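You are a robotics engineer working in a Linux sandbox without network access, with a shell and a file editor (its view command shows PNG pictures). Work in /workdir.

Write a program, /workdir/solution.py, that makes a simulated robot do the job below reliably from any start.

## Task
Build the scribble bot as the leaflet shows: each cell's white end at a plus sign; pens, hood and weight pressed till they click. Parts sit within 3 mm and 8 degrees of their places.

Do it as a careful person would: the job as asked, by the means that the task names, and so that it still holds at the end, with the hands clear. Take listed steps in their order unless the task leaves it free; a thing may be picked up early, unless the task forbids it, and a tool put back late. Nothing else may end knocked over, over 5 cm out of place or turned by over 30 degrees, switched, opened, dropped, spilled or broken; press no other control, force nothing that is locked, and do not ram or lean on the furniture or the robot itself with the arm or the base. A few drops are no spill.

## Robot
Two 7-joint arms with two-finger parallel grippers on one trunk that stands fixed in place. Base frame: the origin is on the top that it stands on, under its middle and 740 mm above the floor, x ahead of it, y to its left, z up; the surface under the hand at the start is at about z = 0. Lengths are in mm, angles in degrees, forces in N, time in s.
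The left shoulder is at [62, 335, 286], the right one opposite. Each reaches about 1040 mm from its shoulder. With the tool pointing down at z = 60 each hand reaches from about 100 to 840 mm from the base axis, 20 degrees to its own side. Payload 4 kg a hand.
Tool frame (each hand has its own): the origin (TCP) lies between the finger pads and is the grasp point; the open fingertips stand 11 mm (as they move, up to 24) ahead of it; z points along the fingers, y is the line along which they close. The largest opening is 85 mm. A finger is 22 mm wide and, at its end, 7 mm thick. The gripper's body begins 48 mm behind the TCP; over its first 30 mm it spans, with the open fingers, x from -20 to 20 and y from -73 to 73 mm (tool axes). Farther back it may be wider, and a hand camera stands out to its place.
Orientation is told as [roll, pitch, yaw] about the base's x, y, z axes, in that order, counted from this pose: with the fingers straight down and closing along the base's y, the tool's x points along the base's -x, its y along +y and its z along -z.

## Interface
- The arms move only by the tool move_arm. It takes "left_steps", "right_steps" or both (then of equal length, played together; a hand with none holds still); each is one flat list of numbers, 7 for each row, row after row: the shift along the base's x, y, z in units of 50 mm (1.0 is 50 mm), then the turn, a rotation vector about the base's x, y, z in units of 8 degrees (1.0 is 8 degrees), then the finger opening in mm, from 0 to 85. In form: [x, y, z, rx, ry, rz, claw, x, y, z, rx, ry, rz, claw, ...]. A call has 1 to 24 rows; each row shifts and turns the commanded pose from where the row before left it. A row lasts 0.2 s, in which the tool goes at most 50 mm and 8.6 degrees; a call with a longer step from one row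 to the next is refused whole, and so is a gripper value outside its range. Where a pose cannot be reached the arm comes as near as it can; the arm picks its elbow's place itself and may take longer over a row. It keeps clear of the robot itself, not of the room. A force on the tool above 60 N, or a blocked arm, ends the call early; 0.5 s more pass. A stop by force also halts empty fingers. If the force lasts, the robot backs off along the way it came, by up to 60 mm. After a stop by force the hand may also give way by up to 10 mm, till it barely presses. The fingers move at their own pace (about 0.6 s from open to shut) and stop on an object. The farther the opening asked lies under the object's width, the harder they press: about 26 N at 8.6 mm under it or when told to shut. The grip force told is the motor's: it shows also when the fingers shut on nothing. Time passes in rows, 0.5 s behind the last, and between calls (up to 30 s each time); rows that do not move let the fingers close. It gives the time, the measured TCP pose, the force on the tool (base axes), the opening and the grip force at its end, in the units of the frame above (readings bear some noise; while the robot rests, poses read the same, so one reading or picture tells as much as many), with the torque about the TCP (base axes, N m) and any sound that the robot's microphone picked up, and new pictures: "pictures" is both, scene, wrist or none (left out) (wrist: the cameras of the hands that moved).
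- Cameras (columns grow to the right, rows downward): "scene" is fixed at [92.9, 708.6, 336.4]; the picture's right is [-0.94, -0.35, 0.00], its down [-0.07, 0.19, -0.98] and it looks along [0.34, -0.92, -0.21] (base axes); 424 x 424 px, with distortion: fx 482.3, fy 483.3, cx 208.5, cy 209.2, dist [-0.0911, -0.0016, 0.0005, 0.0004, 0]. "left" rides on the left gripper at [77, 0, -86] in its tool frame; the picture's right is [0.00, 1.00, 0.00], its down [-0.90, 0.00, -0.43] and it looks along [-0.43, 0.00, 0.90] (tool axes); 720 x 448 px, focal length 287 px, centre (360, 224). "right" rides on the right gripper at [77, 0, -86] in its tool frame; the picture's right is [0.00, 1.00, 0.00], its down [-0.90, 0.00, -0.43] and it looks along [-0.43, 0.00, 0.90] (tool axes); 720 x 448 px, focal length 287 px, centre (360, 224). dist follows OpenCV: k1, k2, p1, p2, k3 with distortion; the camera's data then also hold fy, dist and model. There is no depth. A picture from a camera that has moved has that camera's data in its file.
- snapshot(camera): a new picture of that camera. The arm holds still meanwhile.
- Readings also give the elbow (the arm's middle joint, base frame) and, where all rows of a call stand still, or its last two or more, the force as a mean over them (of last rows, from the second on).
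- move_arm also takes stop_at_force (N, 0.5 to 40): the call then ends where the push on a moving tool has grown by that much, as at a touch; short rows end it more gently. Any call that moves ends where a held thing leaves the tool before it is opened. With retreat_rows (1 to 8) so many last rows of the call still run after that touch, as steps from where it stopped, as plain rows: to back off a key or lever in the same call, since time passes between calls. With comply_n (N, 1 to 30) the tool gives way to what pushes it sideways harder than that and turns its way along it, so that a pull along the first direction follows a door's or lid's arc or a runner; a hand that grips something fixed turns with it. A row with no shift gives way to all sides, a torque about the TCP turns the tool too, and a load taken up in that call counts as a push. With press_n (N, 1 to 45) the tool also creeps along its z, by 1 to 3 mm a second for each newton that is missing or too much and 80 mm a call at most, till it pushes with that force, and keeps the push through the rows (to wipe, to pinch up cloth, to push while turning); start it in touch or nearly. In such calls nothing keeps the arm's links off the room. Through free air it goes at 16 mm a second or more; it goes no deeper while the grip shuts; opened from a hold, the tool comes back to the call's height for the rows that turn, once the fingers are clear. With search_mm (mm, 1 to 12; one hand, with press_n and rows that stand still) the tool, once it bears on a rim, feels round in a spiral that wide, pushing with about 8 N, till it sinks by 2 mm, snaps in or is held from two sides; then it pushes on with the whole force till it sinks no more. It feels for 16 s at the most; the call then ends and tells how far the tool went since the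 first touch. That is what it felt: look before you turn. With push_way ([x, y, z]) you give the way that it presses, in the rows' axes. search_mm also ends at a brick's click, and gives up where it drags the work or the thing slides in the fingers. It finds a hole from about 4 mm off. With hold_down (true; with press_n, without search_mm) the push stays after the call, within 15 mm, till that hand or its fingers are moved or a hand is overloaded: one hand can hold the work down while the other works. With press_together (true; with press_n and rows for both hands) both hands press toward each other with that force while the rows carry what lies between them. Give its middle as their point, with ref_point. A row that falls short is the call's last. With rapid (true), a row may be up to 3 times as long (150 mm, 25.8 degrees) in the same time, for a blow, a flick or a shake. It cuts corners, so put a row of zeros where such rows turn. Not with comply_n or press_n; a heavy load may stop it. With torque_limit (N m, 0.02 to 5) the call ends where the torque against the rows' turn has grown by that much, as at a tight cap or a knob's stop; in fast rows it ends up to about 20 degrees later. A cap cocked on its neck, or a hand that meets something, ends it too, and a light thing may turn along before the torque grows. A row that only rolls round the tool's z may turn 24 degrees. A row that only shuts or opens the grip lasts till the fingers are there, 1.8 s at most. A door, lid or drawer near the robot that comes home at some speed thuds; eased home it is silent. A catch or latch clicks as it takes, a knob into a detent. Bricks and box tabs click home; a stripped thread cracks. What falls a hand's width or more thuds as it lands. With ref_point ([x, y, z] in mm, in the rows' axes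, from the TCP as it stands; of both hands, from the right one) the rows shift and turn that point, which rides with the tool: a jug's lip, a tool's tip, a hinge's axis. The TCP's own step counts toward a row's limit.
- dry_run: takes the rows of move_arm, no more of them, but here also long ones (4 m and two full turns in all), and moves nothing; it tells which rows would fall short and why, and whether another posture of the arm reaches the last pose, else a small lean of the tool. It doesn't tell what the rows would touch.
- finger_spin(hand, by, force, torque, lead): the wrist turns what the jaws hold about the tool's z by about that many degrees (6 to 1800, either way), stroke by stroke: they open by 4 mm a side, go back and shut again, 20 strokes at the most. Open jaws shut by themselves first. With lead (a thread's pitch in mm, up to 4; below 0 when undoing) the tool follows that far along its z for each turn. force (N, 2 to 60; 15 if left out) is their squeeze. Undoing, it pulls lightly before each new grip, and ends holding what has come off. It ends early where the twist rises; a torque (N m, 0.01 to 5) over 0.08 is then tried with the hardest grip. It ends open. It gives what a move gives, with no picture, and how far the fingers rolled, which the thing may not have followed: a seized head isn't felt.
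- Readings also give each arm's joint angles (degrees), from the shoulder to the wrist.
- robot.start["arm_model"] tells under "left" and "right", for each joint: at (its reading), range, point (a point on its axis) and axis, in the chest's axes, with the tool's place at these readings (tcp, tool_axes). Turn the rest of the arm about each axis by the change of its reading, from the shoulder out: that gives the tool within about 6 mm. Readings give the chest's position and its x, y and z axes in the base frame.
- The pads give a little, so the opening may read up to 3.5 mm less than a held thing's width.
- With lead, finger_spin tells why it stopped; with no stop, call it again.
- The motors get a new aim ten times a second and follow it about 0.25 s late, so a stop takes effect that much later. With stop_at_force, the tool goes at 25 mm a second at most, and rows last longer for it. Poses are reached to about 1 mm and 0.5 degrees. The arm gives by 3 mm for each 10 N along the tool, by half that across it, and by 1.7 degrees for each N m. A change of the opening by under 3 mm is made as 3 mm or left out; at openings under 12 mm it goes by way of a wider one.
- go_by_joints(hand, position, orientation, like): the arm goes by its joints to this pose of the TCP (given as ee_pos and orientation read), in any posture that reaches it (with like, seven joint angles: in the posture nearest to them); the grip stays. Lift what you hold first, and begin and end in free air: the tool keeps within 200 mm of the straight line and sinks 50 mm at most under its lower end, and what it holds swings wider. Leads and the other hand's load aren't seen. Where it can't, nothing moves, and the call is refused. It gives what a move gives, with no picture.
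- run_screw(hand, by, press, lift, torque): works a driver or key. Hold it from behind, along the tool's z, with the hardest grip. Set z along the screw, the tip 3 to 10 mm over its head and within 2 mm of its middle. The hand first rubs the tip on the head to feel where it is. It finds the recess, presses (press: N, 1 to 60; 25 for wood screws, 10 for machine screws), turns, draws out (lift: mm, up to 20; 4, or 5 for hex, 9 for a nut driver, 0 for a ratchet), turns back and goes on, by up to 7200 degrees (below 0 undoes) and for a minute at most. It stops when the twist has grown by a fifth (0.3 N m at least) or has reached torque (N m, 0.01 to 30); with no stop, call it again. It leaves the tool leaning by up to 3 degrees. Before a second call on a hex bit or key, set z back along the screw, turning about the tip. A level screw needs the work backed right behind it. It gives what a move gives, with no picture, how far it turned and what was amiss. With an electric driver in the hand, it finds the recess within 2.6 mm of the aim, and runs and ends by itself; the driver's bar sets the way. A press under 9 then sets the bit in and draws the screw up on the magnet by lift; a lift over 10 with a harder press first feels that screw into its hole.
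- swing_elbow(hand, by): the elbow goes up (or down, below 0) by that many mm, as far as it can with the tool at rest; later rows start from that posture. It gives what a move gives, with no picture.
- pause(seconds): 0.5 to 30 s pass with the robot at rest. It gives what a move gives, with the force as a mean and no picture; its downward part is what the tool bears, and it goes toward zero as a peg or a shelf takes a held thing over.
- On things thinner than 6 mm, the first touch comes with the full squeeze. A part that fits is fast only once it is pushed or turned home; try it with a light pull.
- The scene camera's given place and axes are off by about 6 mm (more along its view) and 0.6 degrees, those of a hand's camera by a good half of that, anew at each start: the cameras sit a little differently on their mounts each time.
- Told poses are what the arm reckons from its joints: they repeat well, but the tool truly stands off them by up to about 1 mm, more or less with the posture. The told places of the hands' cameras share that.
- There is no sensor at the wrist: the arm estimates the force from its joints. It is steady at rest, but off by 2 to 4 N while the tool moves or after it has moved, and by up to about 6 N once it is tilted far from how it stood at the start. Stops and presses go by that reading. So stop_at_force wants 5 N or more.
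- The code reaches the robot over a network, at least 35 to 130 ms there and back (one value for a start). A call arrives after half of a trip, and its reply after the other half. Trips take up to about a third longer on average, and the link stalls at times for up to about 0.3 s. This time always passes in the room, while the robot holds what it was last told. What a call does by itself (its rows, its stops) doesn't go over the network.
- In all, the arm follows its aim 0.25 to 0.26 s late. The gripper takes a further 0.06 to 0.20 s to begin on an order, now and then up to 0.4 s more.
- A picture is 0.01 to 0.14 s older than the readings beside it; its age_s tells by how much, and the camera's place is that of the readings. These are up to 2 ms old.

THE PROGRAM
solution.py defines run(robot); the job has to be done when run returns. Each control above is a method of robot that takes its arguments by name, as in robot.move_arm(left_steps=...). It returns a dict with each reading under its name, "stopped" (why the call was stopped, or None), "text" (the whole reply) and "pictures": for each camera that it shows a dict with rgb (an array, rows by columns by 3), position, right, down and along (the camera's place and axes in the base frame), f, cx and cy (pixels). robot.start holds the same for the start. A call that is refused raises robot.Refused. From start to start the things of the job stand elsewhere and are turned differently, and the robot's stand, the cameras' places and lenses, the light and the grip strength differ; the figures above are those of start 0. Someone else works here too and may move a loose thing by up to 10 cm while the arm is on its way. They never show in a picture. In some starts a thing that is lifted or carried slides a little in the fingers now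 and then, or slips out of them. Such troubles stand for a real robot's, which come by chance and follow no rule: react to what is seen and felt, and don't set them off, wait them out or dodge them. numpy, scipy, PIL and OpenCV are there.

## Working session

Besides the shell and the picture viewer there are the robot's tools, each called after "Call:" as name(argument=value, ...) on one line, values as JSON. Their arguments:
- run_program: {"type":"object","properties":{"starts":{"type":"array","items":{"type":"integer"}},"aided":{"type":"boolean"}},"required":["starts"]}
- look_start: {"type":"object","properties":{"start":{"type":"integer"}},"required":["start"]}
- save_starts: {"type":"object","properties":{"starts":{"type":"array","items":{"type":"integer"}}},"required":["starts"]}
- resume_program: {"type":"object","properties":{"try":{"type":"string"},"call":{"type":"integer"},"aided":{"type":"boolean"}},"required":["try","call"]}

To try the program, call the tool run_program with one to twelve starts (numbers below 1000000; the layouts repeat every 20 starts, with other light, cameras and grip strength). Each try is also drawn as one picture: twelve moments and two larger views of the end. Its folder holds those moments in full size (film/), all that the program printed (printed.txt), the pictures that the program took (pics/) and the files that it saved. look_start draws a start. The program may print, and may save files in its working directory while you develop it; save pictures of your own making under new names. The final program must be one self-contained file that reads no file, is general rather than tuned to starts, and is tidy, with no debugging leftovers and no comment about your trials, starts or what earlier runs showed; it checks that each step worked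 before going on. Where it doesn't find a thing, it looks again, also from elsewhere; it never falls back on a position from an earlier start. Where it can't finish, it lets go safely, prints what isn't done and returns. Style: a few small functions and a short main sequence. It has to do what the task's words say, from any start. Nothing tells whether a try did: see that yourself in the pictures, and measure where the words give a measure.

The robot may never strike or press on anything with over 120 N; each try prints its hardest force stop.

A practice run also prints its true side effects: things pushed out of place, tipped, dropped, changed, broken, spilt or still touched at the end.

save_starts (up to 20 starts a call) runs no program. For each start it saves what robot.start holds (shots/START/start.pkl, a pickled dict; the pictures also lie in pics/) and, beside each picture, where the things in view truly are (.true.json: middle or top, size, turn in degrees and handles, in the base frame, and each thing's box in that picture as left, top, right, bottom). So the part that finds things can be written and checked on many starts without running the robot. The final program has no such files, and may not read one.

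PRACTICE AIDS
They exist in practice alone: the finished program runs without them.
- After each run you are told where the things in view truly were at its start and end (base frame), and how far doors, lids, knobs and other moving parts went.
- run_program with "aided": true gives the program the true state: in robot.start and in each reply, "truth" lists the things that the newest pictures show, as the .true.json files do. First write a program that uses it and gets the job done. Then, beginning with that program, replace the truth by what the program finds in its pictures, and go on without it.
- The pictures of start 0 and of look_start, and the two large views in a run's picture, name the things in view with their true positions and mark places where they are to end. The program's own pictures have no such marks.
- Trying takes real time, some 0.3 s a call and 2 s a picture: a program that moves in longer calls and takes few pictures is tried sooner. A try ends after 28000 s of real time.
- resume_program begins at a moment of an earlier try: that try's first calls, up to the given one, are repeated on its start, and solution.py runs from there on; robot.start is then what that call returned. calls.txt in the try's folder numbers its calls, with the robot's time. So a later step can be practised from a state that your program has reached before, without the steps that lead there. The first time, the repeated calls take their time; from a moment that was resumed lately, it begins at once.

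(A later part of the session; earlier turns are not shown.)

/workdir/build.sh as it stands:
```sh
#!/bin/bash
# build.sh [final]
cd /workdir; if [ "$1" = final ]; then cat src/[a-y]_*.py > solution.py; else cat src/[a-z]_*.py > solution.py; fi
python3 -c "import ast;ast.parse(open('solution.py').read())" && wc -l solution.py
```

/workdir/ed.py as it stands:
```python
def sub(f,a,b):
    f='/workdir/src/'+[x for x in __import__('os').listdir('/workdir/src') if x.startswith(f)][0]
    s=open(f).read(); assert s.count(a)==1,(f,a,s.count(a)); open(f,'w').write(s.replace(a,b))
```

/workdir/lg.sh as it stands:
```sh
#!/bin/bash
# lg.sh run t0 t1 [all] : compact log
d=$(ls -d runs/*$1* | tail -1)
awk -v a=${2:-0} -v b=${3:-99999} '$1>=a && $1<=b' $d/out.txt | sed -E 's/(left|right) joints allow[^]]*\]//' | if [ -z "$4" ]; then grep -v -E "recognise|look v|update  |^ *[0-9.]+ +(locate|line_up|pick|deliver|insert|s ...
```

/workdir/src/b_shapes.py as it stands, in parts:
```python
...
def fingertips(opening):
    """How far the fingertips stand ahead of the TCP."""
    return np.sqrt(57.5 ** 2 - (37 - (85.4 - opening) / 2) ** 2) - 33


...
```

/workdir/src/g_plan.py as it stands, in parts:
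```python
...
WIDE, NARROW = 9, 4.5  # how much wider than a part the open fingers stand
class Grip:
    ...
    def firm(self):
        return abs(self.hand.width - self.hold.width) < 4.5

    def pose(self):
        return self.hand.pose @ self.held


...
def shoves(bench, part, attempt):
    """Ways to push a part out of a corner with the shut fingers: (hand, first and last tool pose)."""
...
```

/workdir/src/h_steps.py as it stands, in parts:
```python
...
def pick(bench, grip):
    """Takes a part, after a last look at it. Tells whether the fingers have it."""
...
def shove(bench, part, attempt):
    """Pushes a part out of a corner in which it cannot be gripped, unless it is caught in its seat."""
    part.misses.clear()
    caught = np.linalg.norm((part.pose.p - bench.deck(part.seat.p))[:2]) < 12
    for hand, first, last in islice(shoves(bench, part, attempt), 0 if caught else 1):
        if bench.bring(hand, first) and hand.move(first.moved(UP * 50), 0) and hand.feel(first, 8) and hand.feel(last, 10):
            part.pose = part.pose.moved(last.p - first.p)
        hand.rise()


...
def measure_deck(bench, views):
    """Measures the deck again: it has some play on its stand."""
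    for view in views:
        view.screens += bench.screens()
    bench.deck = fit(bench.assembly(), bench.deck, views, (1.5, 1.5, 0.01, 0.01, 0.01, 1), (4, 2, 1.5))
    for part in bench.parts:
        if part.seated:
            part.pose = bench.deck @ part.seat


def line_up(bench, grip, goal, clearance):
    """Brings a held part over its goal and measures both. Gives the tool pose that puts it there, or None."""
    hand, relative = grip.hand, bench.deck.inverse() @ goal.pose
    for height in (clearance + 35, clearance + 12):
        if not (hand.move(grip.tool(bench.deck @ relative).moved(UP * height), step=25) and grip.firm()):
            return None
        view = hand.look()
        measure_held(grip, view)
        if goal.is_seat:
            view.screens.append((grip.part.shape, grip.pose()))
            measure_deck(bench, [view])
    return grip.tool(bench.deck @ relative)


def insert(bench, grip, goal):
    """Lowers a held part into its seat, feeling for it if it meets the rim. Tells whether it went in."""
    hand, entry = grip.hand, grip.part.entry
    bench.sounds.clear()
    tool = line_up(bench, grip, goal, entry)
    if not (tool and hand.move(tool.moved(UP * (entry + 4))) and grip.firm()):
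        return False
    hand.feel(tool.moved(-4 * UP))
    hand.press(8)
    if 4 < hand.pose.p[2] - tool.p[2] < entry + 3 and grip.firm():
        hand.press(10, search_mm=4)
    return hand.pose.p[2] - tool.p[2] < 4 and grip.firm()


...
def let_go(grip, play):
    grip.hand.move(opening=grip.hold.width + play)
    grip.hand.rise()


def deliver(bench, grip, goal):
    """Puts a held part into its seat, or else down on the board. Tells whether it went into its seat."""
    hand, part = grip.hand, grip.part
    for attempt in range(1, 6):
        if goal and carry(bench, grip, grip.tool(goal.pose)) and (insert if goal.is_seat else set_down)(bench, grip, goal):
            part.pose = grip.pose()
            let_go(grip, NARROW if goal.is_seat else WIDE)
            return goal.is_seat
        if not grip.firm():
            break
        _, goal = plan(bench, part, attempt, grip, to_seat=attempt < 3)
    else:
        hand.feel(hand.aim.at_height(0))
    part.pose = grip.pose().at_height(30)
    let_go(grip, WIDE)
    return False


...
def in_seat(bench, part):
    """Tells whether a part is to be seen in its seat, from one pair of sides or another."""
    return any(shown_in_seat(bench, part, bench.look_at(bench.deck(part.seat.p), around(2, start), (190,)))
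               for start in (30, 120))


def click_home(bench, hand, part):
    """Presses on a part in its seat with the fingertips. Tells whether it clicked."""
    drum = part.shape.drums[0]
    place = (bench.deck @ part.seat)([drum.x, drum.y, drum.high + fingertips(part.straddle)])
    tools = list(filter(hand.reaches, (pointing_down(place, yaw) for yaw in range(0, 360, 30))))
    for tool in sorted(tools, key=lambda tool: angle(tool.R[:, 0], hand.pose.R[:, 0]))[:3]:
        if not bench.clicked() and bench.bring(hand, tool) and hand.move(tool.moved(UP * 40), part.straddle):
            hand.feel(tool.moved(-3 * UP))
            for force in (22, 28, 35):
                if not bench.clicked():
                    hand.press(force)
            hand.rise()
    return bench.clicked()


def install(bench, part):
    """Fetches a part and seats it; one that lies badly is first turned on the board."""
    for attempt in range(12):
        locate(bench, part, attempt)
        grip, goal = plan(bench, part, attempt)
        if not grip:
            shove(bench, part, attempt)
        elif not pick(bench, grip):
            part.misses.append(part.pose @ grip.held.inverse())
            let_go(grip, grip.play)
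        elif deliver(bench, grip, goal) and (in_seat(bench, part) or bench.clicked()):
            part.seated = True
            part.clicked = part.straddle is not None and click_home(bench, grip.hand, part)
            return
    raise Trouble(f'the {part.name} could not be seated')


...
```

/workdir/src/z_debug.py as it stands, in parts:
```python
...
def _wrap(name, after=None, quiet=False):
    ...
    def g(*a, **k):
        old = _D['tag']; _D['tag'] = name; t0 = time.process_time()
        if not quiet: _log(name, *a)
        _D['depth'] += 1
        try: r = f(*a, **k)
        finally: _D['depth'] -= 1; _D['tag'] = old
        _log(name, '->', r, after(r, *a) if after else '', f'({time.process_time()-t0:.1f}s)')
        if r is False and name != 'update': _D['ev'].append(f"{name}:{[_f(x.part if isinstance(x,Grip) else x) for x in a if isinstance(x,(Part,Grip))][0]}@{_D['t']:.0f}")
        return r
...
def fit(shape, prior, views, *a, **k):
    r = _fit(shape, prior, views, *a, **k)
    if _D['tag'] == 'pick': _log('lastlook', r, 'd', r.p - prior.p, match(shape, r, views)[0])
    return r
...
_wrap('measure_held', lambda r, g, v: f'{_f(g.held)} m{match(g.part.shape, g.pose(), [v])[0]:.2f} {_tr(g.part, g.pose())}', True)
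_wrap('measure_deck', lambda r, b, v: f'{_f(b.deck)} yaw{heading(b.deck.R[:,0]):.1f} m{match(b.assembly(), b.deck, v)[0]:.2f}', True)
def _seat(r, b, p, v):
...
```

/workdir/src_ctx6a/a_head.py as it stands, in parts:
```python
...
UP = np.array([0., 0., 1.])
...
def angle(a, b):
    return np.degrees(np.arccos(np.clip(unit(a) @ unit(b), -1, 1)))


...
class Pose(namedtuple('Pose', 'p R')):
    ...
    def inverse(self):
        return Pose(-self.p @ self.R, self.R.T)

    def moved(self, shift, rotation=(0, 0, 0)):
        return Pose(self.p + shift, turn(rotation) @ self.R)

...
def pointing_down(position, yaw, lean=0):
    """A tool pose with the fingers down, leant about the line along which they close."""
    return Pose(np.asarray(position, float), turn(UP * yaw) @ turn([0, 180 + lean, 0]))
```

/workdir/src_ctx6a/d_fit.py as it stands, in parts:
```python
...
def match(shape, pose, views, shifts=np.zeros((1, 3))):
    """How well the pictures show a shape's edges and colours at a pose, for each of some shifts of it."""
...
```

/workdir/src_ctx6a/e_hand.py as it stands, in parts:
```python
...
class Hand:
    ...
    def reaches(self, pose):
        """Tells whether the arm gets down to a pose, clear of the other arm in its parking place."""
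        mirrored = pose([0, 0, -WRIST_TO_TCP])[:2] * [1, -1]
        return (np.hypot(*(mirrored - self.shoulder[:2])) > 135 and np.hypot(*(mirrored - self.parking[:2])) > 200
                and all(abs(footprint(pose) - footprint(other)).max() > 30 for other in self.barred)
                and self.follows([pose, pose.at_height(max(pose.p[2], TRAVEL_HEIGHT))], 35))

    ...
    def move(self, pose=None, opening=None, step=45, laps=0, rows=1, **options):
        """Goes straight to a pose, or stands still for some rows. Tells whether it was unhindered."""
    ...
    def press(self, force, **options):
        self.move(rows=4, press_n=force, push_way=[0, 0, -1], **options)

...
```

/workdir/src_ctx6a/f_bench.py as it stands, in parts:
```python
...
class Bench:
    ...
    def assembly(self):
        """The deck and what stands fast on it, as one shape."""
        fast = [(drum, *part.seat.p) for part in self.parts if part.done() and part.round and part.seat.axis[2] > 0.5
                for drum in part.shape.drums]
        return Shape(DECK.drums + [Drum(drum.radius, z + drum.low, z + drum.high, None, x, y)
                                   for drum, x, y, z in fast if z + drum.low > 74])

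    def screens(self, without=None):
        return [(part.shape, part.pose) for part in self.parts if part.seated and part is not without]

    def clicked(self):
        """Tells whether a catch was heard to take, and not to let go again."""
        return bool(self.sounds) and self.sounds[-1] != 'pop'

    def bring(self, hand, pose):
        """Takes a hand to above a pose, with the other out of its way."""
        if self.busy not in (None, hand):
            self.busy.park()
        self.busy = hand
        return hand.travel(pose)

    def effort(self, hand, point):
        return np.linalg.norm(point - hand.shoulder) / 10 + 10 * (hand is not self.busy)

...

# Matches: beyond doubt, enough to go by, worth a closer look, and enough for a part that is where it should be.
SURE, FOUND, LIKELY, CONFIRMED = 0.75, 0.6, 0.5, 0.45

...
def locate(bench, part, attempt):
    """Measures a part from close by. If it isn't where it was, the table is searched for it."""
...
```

```bash
cd /workdir; grep -c "shove ->" runs/024*/out.txt; W=200 ./lg.sh 024_start12 2130 2570 | head -70
```

```text
runs/024_start1/out.txt:7
runs/024_start12/out.txt:4
runs/024_start3/out.txt:3
runs/024_start8/out.txt:3
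2133.6 #1119 m r [297.7 48.9 106.6] F [-1.1 -1.8 5.9] w 13.60 press_n: 10, search_mm: 4 the right tool went since the first touch: [0.9, 1.3, 0.0]
2133.6 insert -> False 
2133.6 plan -> [G(right red pen w13.5 held<[0. 0.2 44.6] ax[34 0 -94] hx-90>) Goal(seat 0 <[281.7 47.4 59. ] ax[0 0 100] hx30>)] 
2148.9 carry -> True 
2151.2 measure_held  <[0.3 0.1 44.5] ax[34 1 -94] hx-90> m0.86 TRUTH[282.0, 47.0, 150.0] yaw166.0 tilt2 err[-0. -0.5 4.5] 
2151.2 measure_deck  <[329.8 -0.3 0. ] ax[0 0 100] hx0> yaw0.3 m0.64 
2153.3 measure_held  <[0.7 0.1 44.5] ax[33 1 -94] hx-90> m0.84 TRUTH[282.0, 48.0, 126.0] yaw166.0 tilt2 err[-0.3 -0.3 5.1] 
2153.3 measure_deck  <[330. -0.1 0. ] ax[0 0 100] hx0> yaw0.2 m0.63 
2157.6 #1130 m r [274.8 61.4 107.1] F [-0.9 0.3 3.4] w 13.60 stop_at_force: 6 TOUCH
2159.0 #1131 m r [275. 61.6 106.9] F [-1.2 -0.5 7.2] w 13.60 press_n: 8 
2175.7 #1132 m r [275.4 60.1 106.8] F [-3.8 3.4 7.6] w 13.60 press_n: 10, search_mm: 4 the right tool went since the first touch: [0.7, -1.7, -0.2]
2175.7 insert -> False 
2175.7 plan -> [G(right red pen w13.5 held<[0.7 0.1 44.5] ax[33 1 -94] hx-90>) Goal(seat 0 <[281.8 48.2 59. ] ax[0 0 100] hx105>)] 
2180.3 carry -> True 
2182.1 measure_held  <[-2.8 -0.5 42.5] ax[45 1 -90] hx-89> m0.89 TRUTH[277.0, 47.0, 149.0] yaw-119.0 tilt6 err[-0.2 0.8 5.2] 
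2182.1 measure_deck  <[330.3 -0.5 0. ] ax[0 0 100] hx0> yaw0.2 m0.64 
2184.4 measure_held  <[-3. -0.7 42.7] ax[45 2 -90] hx-88> m0.87 TRUTH[283.0, 48.0, 126.0] yaw-119.0 tilt2 err[-0.8 0. 4.6] 
2184.4 measure_deck  <[330.3 -0.9 0. ] ax[0 0 100] hx0> yaw0.4 m0.60 
2188.8 #1143 m r [266.1 43.1 104.8] F [-0.7 -2. -1.2] w 13.60 stop_at_force: 6 TOUCH
2190.2 #1144 m r [266.3 43.3 104.5] F [-1.7 -2.8 6.7] w 13.60 press_n: 8 
2206.9 #1145 m r [266.1 44.6 104.3] F [-4.8 -1.7 7.7] w 13.60 press_n: 10, search_mm: 4 the right tool went since the first touch: [0.0, 1.3, -0.3]
2206.9 insert -> False 
2206.9 plan -> [G(right red pen w13.5 held<[-3. -0.7 42.7] ax[45 2 -90] hx-88>) None] 
2206.9 plan -> [G(right red pen w13.5 held<[-3. -0.7 42.7] ax[45 2 -90] hx-88>) None] 
2206.9 plan -> [G(right red pen w13.5 held<[-3. -0.7 42.7] ax[45 2 -90] hx-88>) None] 
2220.8 #1146 m r [266.7 44.4 103.6] F [-2.2 -0.2 -3. ] w 13.60 stop_at_force: 6 heard: snap | TOUCH
2223.1 deliver -> False 
2245.7 update -> False red pen None 
2302.6 update -> True red pen <[280.3 49. 57. ] ax[0 0 100] hx-15> TRUTH[282.0, 49.0, 59.0] yaw-117.0 tilt0 err[-1.7 -0. -2. ] 
2340.0 update -> True red pen <[281.4 49.1 57. ] ax[0 0 100] hx-16> TRUTH[282.0, 49.0, 59.0] yaw-117.0 tilt0 err[-0.6 0.1 -2. ] 
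2340.0 plan -> [G(left red pen w13.5 held<[0. 0. 45.5] ax[0 0 -100] hx-14>) Goal(seat 0 <[282. 47.3 59. ] ax[0 0 100] hx-30>)] 
2358.3 lastlook <[280.5 49.7 57. ] ax[0 0 100] hx-16> d [1. -0.4 0. ] 0.53
2361.2 #1235 m l [280.7 49.6 102.6] F [0.1 -0.1 0.4] w 22.00 stop_at_force: 8 
2362.3 pick -> True 
2364.9 carry -> True 
2366.7 measure_held  <[0.9 0.3 45. ] ax[-2 0 -100] hx-14> m0.38 TRUTH[283.0, 46.0, 156.0] yaw-131.0 tilt0 err[-0.9 0.6 -2.2] 
2366.7 measure_deck  <[329.9 -0.3 0. ] ax[0 0 100] hx0> yaw0.2 m0.04 
2368.8 measure_held  <[1.7 0.1 45.1] ax[-6 0 -100] hx-14> m0.35 TRUTH[283.0, 47.0, 133.0] yaw-131.0 tilt1 err[-0.7 -0. -1.7] 
2368.8 measure_deck  <[330.3 -0.7 0. ] ax[0 0 100] hx1> yaw0.6 m0.02 
2372.2 #1246 m l [282.8 46.1 138.7] F [0.7 1.7 -0.1] w 14.00 stop_at_force: 6 TOUCH
2373.6 #1247 m l [281.8 46.8 136.9] F [-0.2 2. 5.9] w 14.00 press_n: 8 
2379.8 #1248 m l [277.5 50.4 131.6] F [1. 1. -1.2] w 14.00 press_n: 10, search_mm: 4 the left tool went since the first touch: [-4.4, 3.6, -5.2] | stopped in row 4 (left hand): it sank and bears again
2379.8 insert -> False 
2379.8 plan -> [G(left red pen w13.5 held<[1.7 0.1 45.1] ax[-6 0 -100] hx-14>) Goal(seat 0 <[281.8 47.3 59. ] ax[0 0 100] hx-119>)] 
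2385.4 carry -> True 
2387.2 measure_held  <[1.9 0.2 45.1] ax[-6 0 -100] hx-14> m0.57 TRUTH[280.0, 45.0, 156.0] yaw140.0 tilt6 err[1.7 2.9 -2.1] 
2387.2 measure_deck  <[330.1 -0.3 0. ] ax[0 0 100] hx1> yaw0.6 m-0.03 
2389.3 measure_held  <[1.9 0.3 45.1] ax[-6 0 -100] hx-14> m0.57 TRUTH[280.0, 45.0, 133.0] yaw140.0 tilt6 err[1.9 3.1 -2.5] 
2389.3 measure_deck  <[330.8 -0.8 0. ] ax[0 0 100] hx1> yaw0.7 m0.00 
2392.2 #1260 m l [282.1 46.4 144.6] F [0.4 1.6 -1.6] w 14.00 stop_at_force: 6 TOUCH
2393.6 #1261 m l [282.5 46.1 144.4] F [-0.3 2.9 6.8] w 14.00 press_n: 8 
2400.2 #1262 m l [281. 49.4 102.6] F [1.5 -1.8 -2.3] w 14.00 press_n: 10, search_mm: 4 the left tool went since the first touch: [-1.7, 3.3, -41.8] | stopped in row 4 (left hand): it sank and bears ag
2400.2 insert -> True 
2402.5 deliver -> True 
2420.4 shown_in_seat -> False red pen d[-1.2 -1. -3.3] rot[-2.1 -0.1 0. ] m0.53 TRUTH[280.0, 46.0, 61.0] yaw142.0 tilt8 err[1. 0.1 -5.3] 
2439.3 shown_in_seat -> False red pen d[-0.7 0.2 -1. ] rot[0.9 1. 0. ] m0.12 TRUTH[280.0, 46.0, 61.0] yaw142.0 tilt8 err[1.5 1.3 -3. ] 
2439.3 in_seat -> False 
2472.1 update -> True red pen <[277.2 45.7 57. ] ax[0 0 100] hx-119> TRUTH[280.0, 46.0, 61.0] yaw142.0 tilt8 err[-2.8 -0.3 -4. ] 
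2472.1 plan -> [G(left red pen w13.5 held<[0. 0. 45.5] ax[0 0 -100] hx89>) Goal(seat 0 <[282.2 47.1 59. ] ax[0 0 100] hx-179>)] 
2490.6 lastlook <[275.8 44.8 57. ] ax[0 0 100] hx-119> d [-0.3 -0.8 0. ] 0.54
2493.7 #1314 m l [276. 44.9 102.2] F [-0.9 -0.9 0.5] w 22.80 stop_at_force: 8 
2494.8 pick -> True 
2498.9 carry -> True 
2500.8 measure_held  <[1.1 0. 45.3] ax[-5 0 -100] hx89> m0.60 TRUTH[286.0, 46.0, 157.0] yaw82.0 tilt6 err[-1. 1.2 -3.5] 
2500.8 measure_deck  <[330.8 -1.4 0. ] ax[0 0 100] hx1> yaw0.6 m0.02 
2502.8 measure_held  <[1. -0.1 45.4] ax[-6 1 -100] hx89> m0.59 TRUTH[283.0, 45.0, 135.0] yaw81.0 tilt3 err[-0.9 1.6 -4. ] 
2502.8 measure_deck  <[330.5 -1.1 0. ] ax[0 0 100] hx1> yaw1.2 m-0.03 
2507.2 #1326 m l [282.3 45.8 101.6] F [0.8 3.9 -0.8] w 13.60 stop_at_force: 6 
2508.6 #1327 m l [282.3 45.1 101.1] F [-0.5 4.8 6.3] w 13.60 press_n: 8 
2508.6 insert -> True 
```

```bash
cd /workdir; W=200 ./lg.sh 024_start12 1850 2134 | tail -42; W=150 ./lg.sh 024_start12 2360 2366 all
```

```text
1865.6 shown_in_seat -> True blue pen d[-0.3 -0. 1.5] rot[-0.7 -1.2 -0. ] m0.79 TRUTH[378.0, 49.0, 60.0] yaw87.0 tilt0 err[0.5 -0.6 0.5] 
1865.6 in_seat -> True 
1871.8 #986 m r [378.6 48.7 129.1] F [0.4 1.1 -0.5] w 0.00 stop_at_force: 6 TOUCH
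1873.2 #987 m r [379.2 49.1 127.8] F [-2. -3.1 21.8] w 0.00 press_n: 22 heard: snap
1874.3 click_home -> True 
1902.8 update -> True red pen <[384.4 264.7 57. ] ax[0 0 100] hx-15> TRUTH[385.0, 265.0, 57.0] yaw-90.0 tilt0 err[-0.6 -0.3 0. ] 
1902.8 plan -> [G(left red pen w13.5 held<[0. 0. 45.5] ax[0 0 -100] hx-120>) Goal(seat 0 <[282.8 48.9 59. ] ax[0 0 100] hx-30>)] 
1918.0 lastlook <[384.7 264.9 57. ] ax[0 0 100] hx-15> d [-0.6 -0.8 0. ] 0.73
1920.9 #1017 m l [384.5 264.9 102.2] F [0. 0.1 0.2] w 22.40 stop_at_force: 8 
1921.9 pick -> True 
1942.2 carry -> True 
1946.9 DROP red pen <[363.7 121.7 84. ] ax[-24 60 -76] hx112>
1950.4 deliver -> False 
1980.7 update -> True red pen <[356.4 134.3 20. ] ax[48 -88 0] hx29> TRUTH[358.0, 137.0, 20.0] yaw-161.0 tilt87 err[-1.6 -2.7 -0. ] 
1980.7 plan -> [G(left red pen w13.5 held<[-32. 0. 17.5] ax[100 0 0] hx-90>) Goal(board 184 <[271.4 -184.5 20. ] ax[100 0 0] hx90>)] 
2006.2 lastlook <[356.9 134.8 20. ] ax[44 -90 0] hx26> d [0.4 -0.5 -0. ] 0.56
2009.0 #1053 m l [371.1 106.2 37.1] F [-0.4 0.1 1.2] w 22.80 stop_at_force: 8 
2010.0 pick -> True 
2017.2 carry -> True 
2019.6 measure_held  <[-33. 0.1 16.8] ax[100 -1 0] hx-90> m0.62 TRUTH[270.0, -184.0, 54.0] yaw-94.0 tilt86 err[0.7 -0.1 1. ] 
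2021.7 measure_held  <[-34.9 0.2 16.8] ax[100 0 -5] hx-90> m0.70 TRUTH[270.0, -184.0, 31.0] yaw-94.0 tilt86 err[-0.5 0. 1.4] 
2023.6 #1066 m l [306.5 -184.1 36.3] F [-0.2 0. 1.3] w 13.60 stop_at_force: 6 TOUCH
2023.6 set_down -> True 
2026.1 deliver -> False 
2069.5 update -> True red pen <[274.1 -184.9 20. ] ax[100 0 0] hx90> TRUTH[272.0, -184.0, 19.0] yaw-93.0 tilt87 err[2.1 -0.9 1. ] 
2069.5 plan -> [G(right red pen w13.5 held<[-15.1 0. 40.7] ax[71 0 -71] hx-91>) Goal(seat 0 <[282.8 48.9 60.4] ax[0 0 100] hx-90>)] 
2086.5 lastlook <[268.7 -185. 20. ] ax[100 -1 0] hx90> d [-1.4 -0.1 0. ] 0.94
2089.5 #1097 m r [308. -185.7 38. ] F [-0.1 -1.7 -0.4] w 22.40 stop_at_force: 8 
2090.7 pick -> True 
2102.6 swing [199.10 -287.90 681.00]
2105.3 swing [281.00 -246.10 634.00]
2106.6 carry -> True 
2108.6 measure_held  <[-1.2 0.2 43.7] ax[42 0 -91] hx-91> m0.84 TRUTH[269.0, 50.0, 161.0] yaw46.0 tilt26 err[2. 0.3 2.4] 
2108.6 measure_deck  <[329.8 -0.3 0. ] ax[0 0 100] hx0> yaw0.3 m0.55 
2111.1 measure_held  <[0. 0.2 44.6] ax[34 0 -94] hx-90> m0.87 TRUTH[281.0, 48.0, 130.0] yaw44.0 tilt5 err[-0.2 0.1 2.8] 
2111.1 measure_deck  <[330. -0.8 0. ] ax[0 0 100] hx0> yaw0.4 m0.34 
2115.5 #1117 m r [296.9 47.9 106.9] F [0.3 -2.7 -0.3] w 13.60 stop_at_force: 6 TOUCH
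2116.8 #1118 m r [297. 47.9 106.7] F [-0.7 -2.9 7.4] w 13.60 press_n: 8 
2133.6 #1119 m r [297.7 48.9 106.6] F [-1.1 -1.8 5.9] w 13.60 press_n: 10, search_mm: 4 the right tool went since the first touch: [0.9, 1.3, 0.0]
2133.6 insert -> False 
2133.6 plan -> [G(right red pen w13.5 held<[0. 0.2 44.6] ax[34 0 -94] hx-90>) Goal(seat 0 <[281.7 47.4 59. ] ax[0 0 100] hx30>)] 
2361.2 #1235 m l [280.7 49.6 102.6] F [0.1 -0.1 0.4] w 22.00 stop_at_force: 8 
2362.3 #1236 m l [280.3 49.8 102.3] F [-0.8 -0.3 0.4] w 14.00 
2362.3 pick -> True 
2362.3 deliver G(left red pen w13.5 held<[0.3 0.1 45.3] ax[0 0 -100] hx-14>) Goal(seat 0 <[282. 47.3 59. ] ax[0 0 100] hx-30>)
2362.3 carry G(left red pen w13.5 held<[0.3 0.1 45.3] ax[0 0 -100] hx-14>) <[281.9 47.4 104.3] ax[0 0 -100] hx-44>
2363.7 #1237 m l [280.3 49.8 189.2] F [0.1 -0.3 -3.1] w 14.00 
2364.9 #1238 m l [281.9 47.6 188.4] F [-0.7 0.5 -2.1] w 14.00 
2364.9 carry -> True 
2364.9 insert G(left red pen w13.5 held<[0.3 0.1 45.3] ax[0 0 -100] hx-14>) Goal(seat 0 <[282. 47.3 59. ] ax[0 0 100] hx-30>)
2364.9 line_up G(left red pen w13.5 held<[0.3 0.1 45.3] ax[0 0 -100] hx-14>) Goal(seat 0 <[282. 47.3 59. ] ax[0 0 100] hx-30>) 60
2365.6 #1239 m l [281.4 47.2 198.9] F [1.3 0.7 -2.6] w 14.00 
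```

```bash
cd /workdir; python3 - <<'E'
from ed import sub
sub('h','''    hand, entry = grip.hand, grip.part.entry
    bench.sounds.clear()
''','''    hand, entry = grip.hand, grip.part.entry
    slack = max(4, entry / 5)
''')
sub('h','''    if 4 < hand.pose.p[2] - tool.p[2] < entry + 3 and grip.firm():
        hand.press(10, search_mm=4)
    return hand.pose.p[2] - tool.p[2] < 4 and grip.firm()''','''    if slack < hand.pose.p[2] - tool.p[2] < entry + 6 and grip.firm():
        hand.press(10, search_mm=4)
    return bench.clicked() or hand.pose.p[2] - tool.p[2] < slack and grip.firm()''')
sub('h','''    """Puts a held part into its seat, or else down on the board. Tells whether it went into its seat."""''','''    """Puts a held part into its seat, or else down on the board, and notes where it should now be."""''')
sub('h','''            let_go(grip, NARROW if goal.is_seat else WIDE)
            return goal.is_seat
''','''            return let_go(grip, NARROW if goal.is_seat else WIDE)
''')
sub('h','''    let_go(grip, WIDE)
    return False
''','''    let_go(grip, WIDE)
''')
sub('h','''    for attempt in range(12):
        locate(bench, part, attempt)''','''    bench.sounds.clear()
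    for attempt in range(12):
        locate(bench, part, attempt)''')
sub('h','''        elif not pick(bench, grip):
            part.misses.append(part.pose @ grip.held.inverse())
            let_go(grip, grip.play)
        elif deliver(bench, grip, goal) and (in_seat(bench, part) or bench.clicked()):
            part.seated = True
            part.clicked = part.straddle is not None and click_home(bench, grip.hand, part)
            return
''','''        elif pick(bench, grip):
            deliver(bench, grip, goal)
        else:
            part.misses.append(part.pose @ grip.held.inverse())
            let_go(grip, grip.play)
        if bench.clicked() or bench.at_seat(part) and in_seat(bench, part):
            part.pose, part.seated = bench.deck @ part.seat, True
            part.clicked = part.straddle is not None and click_home(bench, part)
            return
''')
sub('h','''    caught = np.linalg.norm((part.pose.p - bench.deck(part.seat.p))[:2]) < 12
    for hand, first, last in islice(shoves(bench, part, attempt), 0 if caught else 1):''','''    for hand, first, last in islice(shoves(bench, part, attempt), 0 if bench.at_seat(part) else 1):''')
sub('f','''    def clicked(self):''','''    def at_seat(self, part):
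        """Tells whether a part was last known to be over its seat."""
        return np.linalg.norm((part.pose.p - self.deck(part.seat.p))[:2]) < 12

    def clicked(self):''')
sub('h','''def click_home(bench, hand, part):
    """Presses on a part in its seat with the fingertips. Tells whether it clicked."""
    drum = part.shape.drums[0]
    place = (bench.deck @ part.seat)([drum.x, drum.y, drum.high + fingertips(part.straddle)])
    tools = list(filter(hand.reaches, (pointing_down(place, yaw) for yaw in range(0, 360, 30))))
    for tool in sorted(tools, key=lambda tool: angle(tool.R[:, 0], hand.pose.R[:, 0]))[:3]:
        if not bench.clicked() and bench.bring(hand, tool) and hand.move(tool.moved(UP * 40), part.straddle):
''','''def click_home(bench, part):
    """Presses on a part in its seat with the fingertips. Tells whether it clicked."""
    drum = part.shape.drums[0]
    place = part.pose([drum.x, drum.y, drum.high + fingertips(part.straddle)])
    tools = [pointing_down(place, yaw) for yaw in range(0, 360, 30)]
    options = [(bench.effort(hand, place) + angle(tool.R[:, 0], hand.pose.R[:, 0]) / 30, hand, tool)
               for hand, tool in product(bench.hands, tools) if hand.reaches(tool)]
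    for _, hand, tool in sorted(options, key=itemgetter(0))[:3]:
        if not bench.clicked() and bench.bring(hand, tool) and hand.move(tool.moved(UP * 40), part.straddle):
''')
E
cat runs/023*/out.txt runs/024_start[138]/out.txt | grep -o "measure_deck.* m[-0-9.]*" | awk '{print substr($NF,2,3)}' | sort | uniq -c | tr '\n' ' '; for r in 1 3 8; do echo == $r; grep -A3 -E "^ *[0-9.]+ +shove [a-z]" runs/024_start$r/out.txt | head -0; W=150 ./lg.sh 024_start$r/ 0 9999 2>/dev/null | head -0; awk '/ shove [a-z]/{f=1} f&&/stop_at_force/{s=s" "$0} /shove ->/{f=0; print u; print substr(s,1,400); s=""; n=1} /update ->/{u=$0; if(n){print "   => " $0; n=0}}' runs/024_start$r/out.txt | sed -E -e 's/ +/ /g' -e 's/<\[[^T]*>//' -e 's/err\[.*//' -e "s/\{'stop_at_force'//g" -e 's/update -> //' | cut -c1-190; done
```

```text
      1 0.2       1 0.3      13 0.4      42 0.5     138 0.6      42 0.7 == 1
 272.7 True cell  TRUTH[345.0, 259.0, 19.0] yaw-50.0 tilt2 

 => 343.8 True cell  TRUTH[345.0, 291.0, 19.0] yaw-31.0 tilt0 
 520.5 True cell  TRUTH[342.0, 200.0, 19.0] yaw-118.0 tilt6 

 => 579.4 True cell  TRUTH[344.0, 129.0, 19.0] yaw-150.0 tilt0 
 579.4 True cell  TRUTH[344.0, 129.0, 19.0] yaw-150.0 tilt0 

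 => 623.7 True cell  TRUTH[344.0, 129.0, 19.0] yaw-150.0 tilt0 
 623.7 True cell  TRUTH[344.0, 129.0, 19.0] yaw-150.0 tilt0 

 => 669.1 True cell  TRUTH[336.0, 167.0, 19.0] yaw-148.0 tilt0 
1746.1 True green pen  TRUTH[424.0, 208.0, 20.0] yaw4.0 tilt87 

 => 1800.6 True green pen  TRUTH[429.0, 193.0, 19.0] yaw10.0 tilt87 
2107.6 True blue pen  TRUTH[354.0, 170.0, 20.0] yaw178.0 tilt87 

 => 2184.5 True blue pen  TRUTH[362.0, 131.0, 19.0] yaw7.0 tilt87 
2630.2 True weight  TRUTH[413.0, 182.0, 19.0] yaw73.0 tilt91 

 => 2702.6 True weight  TRUTH[409.0, 142.0, 19.0] yaw77.0 tilt91 
== 3
 712.7 True cell  TRUTH[349.0, 324.0, 19.0] yaw-111.0 tilt7 

 => 760.2 True cell  TRUTH[358.0, 367.0, 19.0] yaw-100.0 tilt0 
1651.5 True red pen  TRUTH[421.0, 290.0, 20.0] yaw1.0 tilt87 

 => 1708.1 True red pen  TRUTH[421.0, 246.0, 19.0] yaw2.0 tilt87 
2035.9 True weight  TRUTH[395.0, 105.0, 18.0] yaw-47.0 tilt0 

 => 2115.1 True weight  TRUTH[391.0, 80.0, 18.0] yaw-37.0 tilt0 
== 8
 977.2 True green pen  TRUTH[316.0, 85.0, 20.0] yaw-87.0 tilt87 

 => 1030.4 True green pen  TRUTH[274.0, 87.0, 19.0] yaw-91.0 tilt87 
1585.9 True red pen  TRUTH[357.0, 253.0, 20.0] yaw180.0 tilt87 

 => 1650.2 True red pen  TRUTH[360.0, 257.0, 19.0] yaw-179.0 tilt87 
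1650.2 True red pen  TRUTH[360.0, 257.0, 19.0] yaw-179.0 tilt87 

 => 1731.7 True red pen  TRUTH[361.0, 266.0, 19.0] yaw-178.0 tilt87 
```

```bash
cd /workdir; python3 - <<'E'
from ed import sub
sub('h','''    """Measures the deck again: it has some play on its stand."""''','''    """Measures the deck again, as it has some play on its stand. Tells whether it is still there."""''')
sub('h','''    bench.deck = fit(bench.assembly(), bench.deck, views, (1.5, 1.5, 0.01, 0.01, 0.01, 1), (4, 2, 1.5))
''','''    deck = fit(bench.assembly(), bench.deck, views, (1.5, 1.5, 0.01, 0.01, 0.01, 1), (4, 2, 1.5))
    if match(bench.assembly(), deck, views)[0] < GLIMPSED:
        return False
    bench.deck = deck
''')
sub('h','''            part.pose = bench.deck @ part.seat


def line_up''','''            part.pose = deck @ part.seat
    return True


def line_up''')
sub('h','''        if goal.is_seat:
            view.screens.append((grip.part.shape, grip.pose()))
            measure_deck(bench, [view])
''','''        view.screens.append((grip.part.shape, grip.pose()))
        if goal.is_seat and not measure_deck(bench, [view]):
            return None
''')
sub('f','''# Matches: beyond doubt, enough to go by, worth a closer look, and enough for a part that is where it should be.
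SURE, FOUND, LIKELY, CONFIRMED = 0.75, 0.6, 0.5, 0.45''','''# Matches: beyond doubt, enough to go by, worth a closer look, enough where a thing should be, and better than chance.
SURE, FOUND, LIKELY, CONFIRMED, GLIMPSED = 0.75, 0.6, 0.5, 0.45, 0.15''')
sub('z',"_wrap('measure_deck', lambda","_wrap('measure_deck', lambda")
sub('z',"if r is False and name != 'update':","if r is False and name not in ('update', 'measure_deck'):")
E
grep -h -B2 "out of reach" runs/024_start[18]/out.txt | sed -E 's/ +/ /g' | cut -c1-200; for a in "1 772 830" "3 760 780" "8 2000 2031"; do set -- $a; W=170 ./lg.sh 024_start$1\$ $2 $3 2>/dev/null | head -0; awk -v a=$2 -v b=$3 '$1>=a && $1<=b' runs/024_start$1/out.txt | grep -E "lastlook|update ->|plan|stop_at|#.* m .* w 0" | tail -4 | sed -E 's/ +/ /g' | cut -c1-170; done
```

```text
 312.3 shove -> None (0.2s)
 312.3 locate cell 2
 313.7 #163 m r [345.9 269.9 333. ] F [0.8 0.7 0.8] w 0.00 right hand out of reach, approached as far as the arm can: row 2 (row 2: joint 4 at its end (1 is at the shoulder); short by 8.0 mm and 0.0 d
--
2243.7 deliver -> False (0.5s)
2243.7 locate blue pen 3
2245.7 #1173 m l [ 308.9 -235.8 308.2] F [-1.3 -0.2 -1.9] w 22.40 left hand out of reach, approached as far as the arm can: row 2 (row 2: joint 6 at its end (1 is at the shoulder); short by 32.0 mm an
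--
1690.3 shove -> None (0.2s)
1690.3 locate red pen 3
1691.7 #922 m r [336.5 247.7 350.9] F [-1.7 0.4 1.4] w 0.00 right hand out of reach, approached as far as the arm can: row 3 (row 3: the arm would meet the other arm; short by 29.0 mm and 0.0 degrees)
 807.0 update -> True cell <[ 287.5 -115.3 18.9] ax[ 78 -62 0] hx52> TRUTH[288.0, -117.0, 19.0] yaw-36.0 tilt2 err[-0.5 1.7 -0.1] (1.7s)
 807.0 plan -> [G(right cell w14 held<[-0. 0. 20.] ax[-100 0 0] hx90>) Goal(seat 0 <[313.9 32.3 69. ] ax[ -1 -100 0] hx-0>)] (0.2s)
 827.5 lastlook <[ 291.3 -111.9 18.9] ax[ 79 -62 0] hx52> d [-0.2 0.4 -0. ] 0.02
 760.2 update -> True cell <[359.6 368.2 18.9] ax[-21 -98 0] hx-12> TRUTH[358.0, 367.0, 19.0] yaw-100.0 tilt0 err[ 1.6 1.2 -0.1] (1.5s)
 760.2 plan -> [G(left cell w49.5 held<[ 5. 0. 16.8] ax[ 0 100 0] hx0>) Goal(board 7 <[240.4 68.6 18.9] ax[ 50 -87 0] hx30>)] (6.1s)
 779.0 lastlook <[359.7 371.6 18.9] ax[-22 -98 0] hx-13> d [0.1 0.4 0. ] 0.13
2029.6 lastlook <[412.8 276.2 18. ] ax[ 0 0 100] hx77> d [-1. -0.3 -0. ] 0.25
```

```bash
cd /workdir; for f in runs/02[2-4]*/out.txt; do awk -v f=$f '/plan -> .*pen.*Goal\(seat/{p=$0} /measure_held/{m=$0} /insert ->/{ if (p ~ /ax\[ *-?[1-9][0-9] /&& m ~ /TRUTH/ && p!="") print substr(f,6,11), $4, m; p=""}' $f; done | sed -E -e 's/ +/ /g' -e 's/measure_held -> None//' -e 's/\([0-9.]+s\)//' -e 's/TRUTH\[[^]]*\]//' | cut -c1-150
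```

```text
022_start11 True 1743.8  <[-16.8 0.2 41.4] ax[ 69 -1 -72] hx-91> m0.83  yaw53.0 tilt1 err[ 0.1 -0.1 2. ] 
022_start11 True 2038.0  <[-15.1 0.3 40. ] ax[ 68 -1 -73] hx-92> m0.84  yaw115.0 tilt0 err[-0.3 0.9 1.6] 
022_start12 True 1451.3  <[-15. -0.3 41.2] ax[ 68 0 -73] hx-92> m0.80  yaw162.0 tilt1 err[ 0.3 -0.1 2.2] 
022_start12 True 1732.1  <[-15.2 0.2 40. ] ax[ 68 -1 -73] hx-91> m0.84  yaw44.0 tilt0 err[-0.5 -0.2 1.7] 
022_start12 True 2003.8  <[-15.6 0.2 41.1] ax[ 69 -1 -72] hx-90> m0.78  yaw46.0 tilt0 err[ 0.4 -0.7 1.4] 
022_start2/ True 1374.7  <[-15.5 0.2 40.8] ax[ 68 -1 -74] hx-91> m0.80  yaw-129.0 tilt1 err[ 0.8 -0.6 1.8] 
022_start2/ True 1675.9  <[-14.5 -0.1 40.5] ax[ 67 0 -74] hx-90> m0.83  yaw153.0 tilt0 err[-0.7 1.1 2.3] 
022_start2/ True 1940.2  <[-15. -0. 40.5] ax[ 68 0 -73] hx-90> m0.85  yaw-153.0 tilt0 err[0.3 1. 2.5] 
022_start8/ True 1239.4  <[-15.1 0.2 40. ] ax[ 67 0 -74] hx-90> m0.88  yaw87.0 tilt1 err[ 0. -0.1 1.2] 
022_start8/ True 1657.0  <[-15.1 0.2 40.6] ax[ 68 0 -73] hx-90> m0.88  yaw-135.0 tilt1 err[-0. 1.1 2. ] 
023_start68 True 1223.7  <[-13.5 0.2 40.7] ax[ 66 0 -75] hx-90> m0.91  yaw172.0 tilt1 err[-0.2 0.3 4.6] 
024_start1/ True 1946.6  <[-15.7 -0.2 41.2] ax[ 68 0 -73] hx-90> m0.81  yaw-120.0 tilt0 err[-0.6 -0. 1.3] 
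024_start1/ True 2321.9  <[-14.8 -0.5 39.5] ax[ 69 1 -73] hx-89> m0.83  yaw124.0 tilt0 err[-0.1 0.2 1.1] 
024_start1/ True 2490.2  <[-15. -0.2 40.4] ax[ 67 1 -74] hx-87> m0.88  yaw-48.0 tilt1 err[ 0.2 -0.5 1.8] 
024_start12 True 1377.4  <[-14.2 -0.1 40.7] ax[ 69 0 -73] hx-91> m0.75  yaw60.0 tilt1 err[-0.1 -0.1 -1.8] 
024_start12 True 1826.6  <[-12.2 -0.2 44. ] ax[ 60 1 -80] hx-89> m0.79  yaw88.0 tilt3 err[ 2.4 -1.5 1.5] 
024_start12 False 2111.1  <[ 0. 0.2 44.6] ax[ 34 0 -94] hx-90> m0.87  yaw44.0 tilt5 err[-0.2 0.1 2.8] 
024_start12 False 2153.3  <[ 0.7 0.1 44.5] ax[ 33 1 -94] hx-90> m0.84  yaw166.0 tilt2 err[-0.3 -0.3 5.1] 
024_start12 False 2184.4  <[-3. -0.7 42.7] ax[ 45 2 -90] hx-88> m0.87  yaw-119.0 tilt2 err[-0.8 0. 4.6] 
024_start3/ True 1326.7  <[-13.5 0.1 45.5] ax[ 60 -1 -80] hx-91> m0.92  yaw98.0 tilt2 err[-0.1 1.5 1.3] 
024_start3/ True 1507.9  <[-16.8 0. 42.9] ax[ 68 -1 -73] hx-91> m0.78  yaw-47.0 tilt0 err[-0.3 0. 2.8] 
024_start3/ True 1835.7  <[-13.2 0.3 41.8] ax[ 64 -1 -77] hx-92> m0.81  yaw80.0 tilt3 err[2.3 0.1 2.5] 
024_start8/ True 1155.1  <[-14.3 0.4 40. ] ax[ 69 -2 -72] hx-91> m0.83  yaw7.0 tilt1 err[ 0.1 0.1 -1.1] 
024_start8/ True 1454.4  <[-14.6 0.4 41. ] ax[ 68 -1 -74] hx-90> m0.88  yaw-128.0 tilt1 err[-0.2 0.4 2.3] 
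024_start8/ True 1837.9  <[-14.8 0.4 40.6] ax[ 67 -1 -74] hx-92> m0.87  yaw-107.0 tilt0 err[0.4 0.5 1.3] 
```

```bash
cd /workdir; sed -i "s/^TIGHT = .*/TIGHT = ('cell', 'motor', 'hood', 'green pen', 'red pen', 'weight')/" src/z_debug.py; ./build.sh
```

```text
1361 solution.py
```

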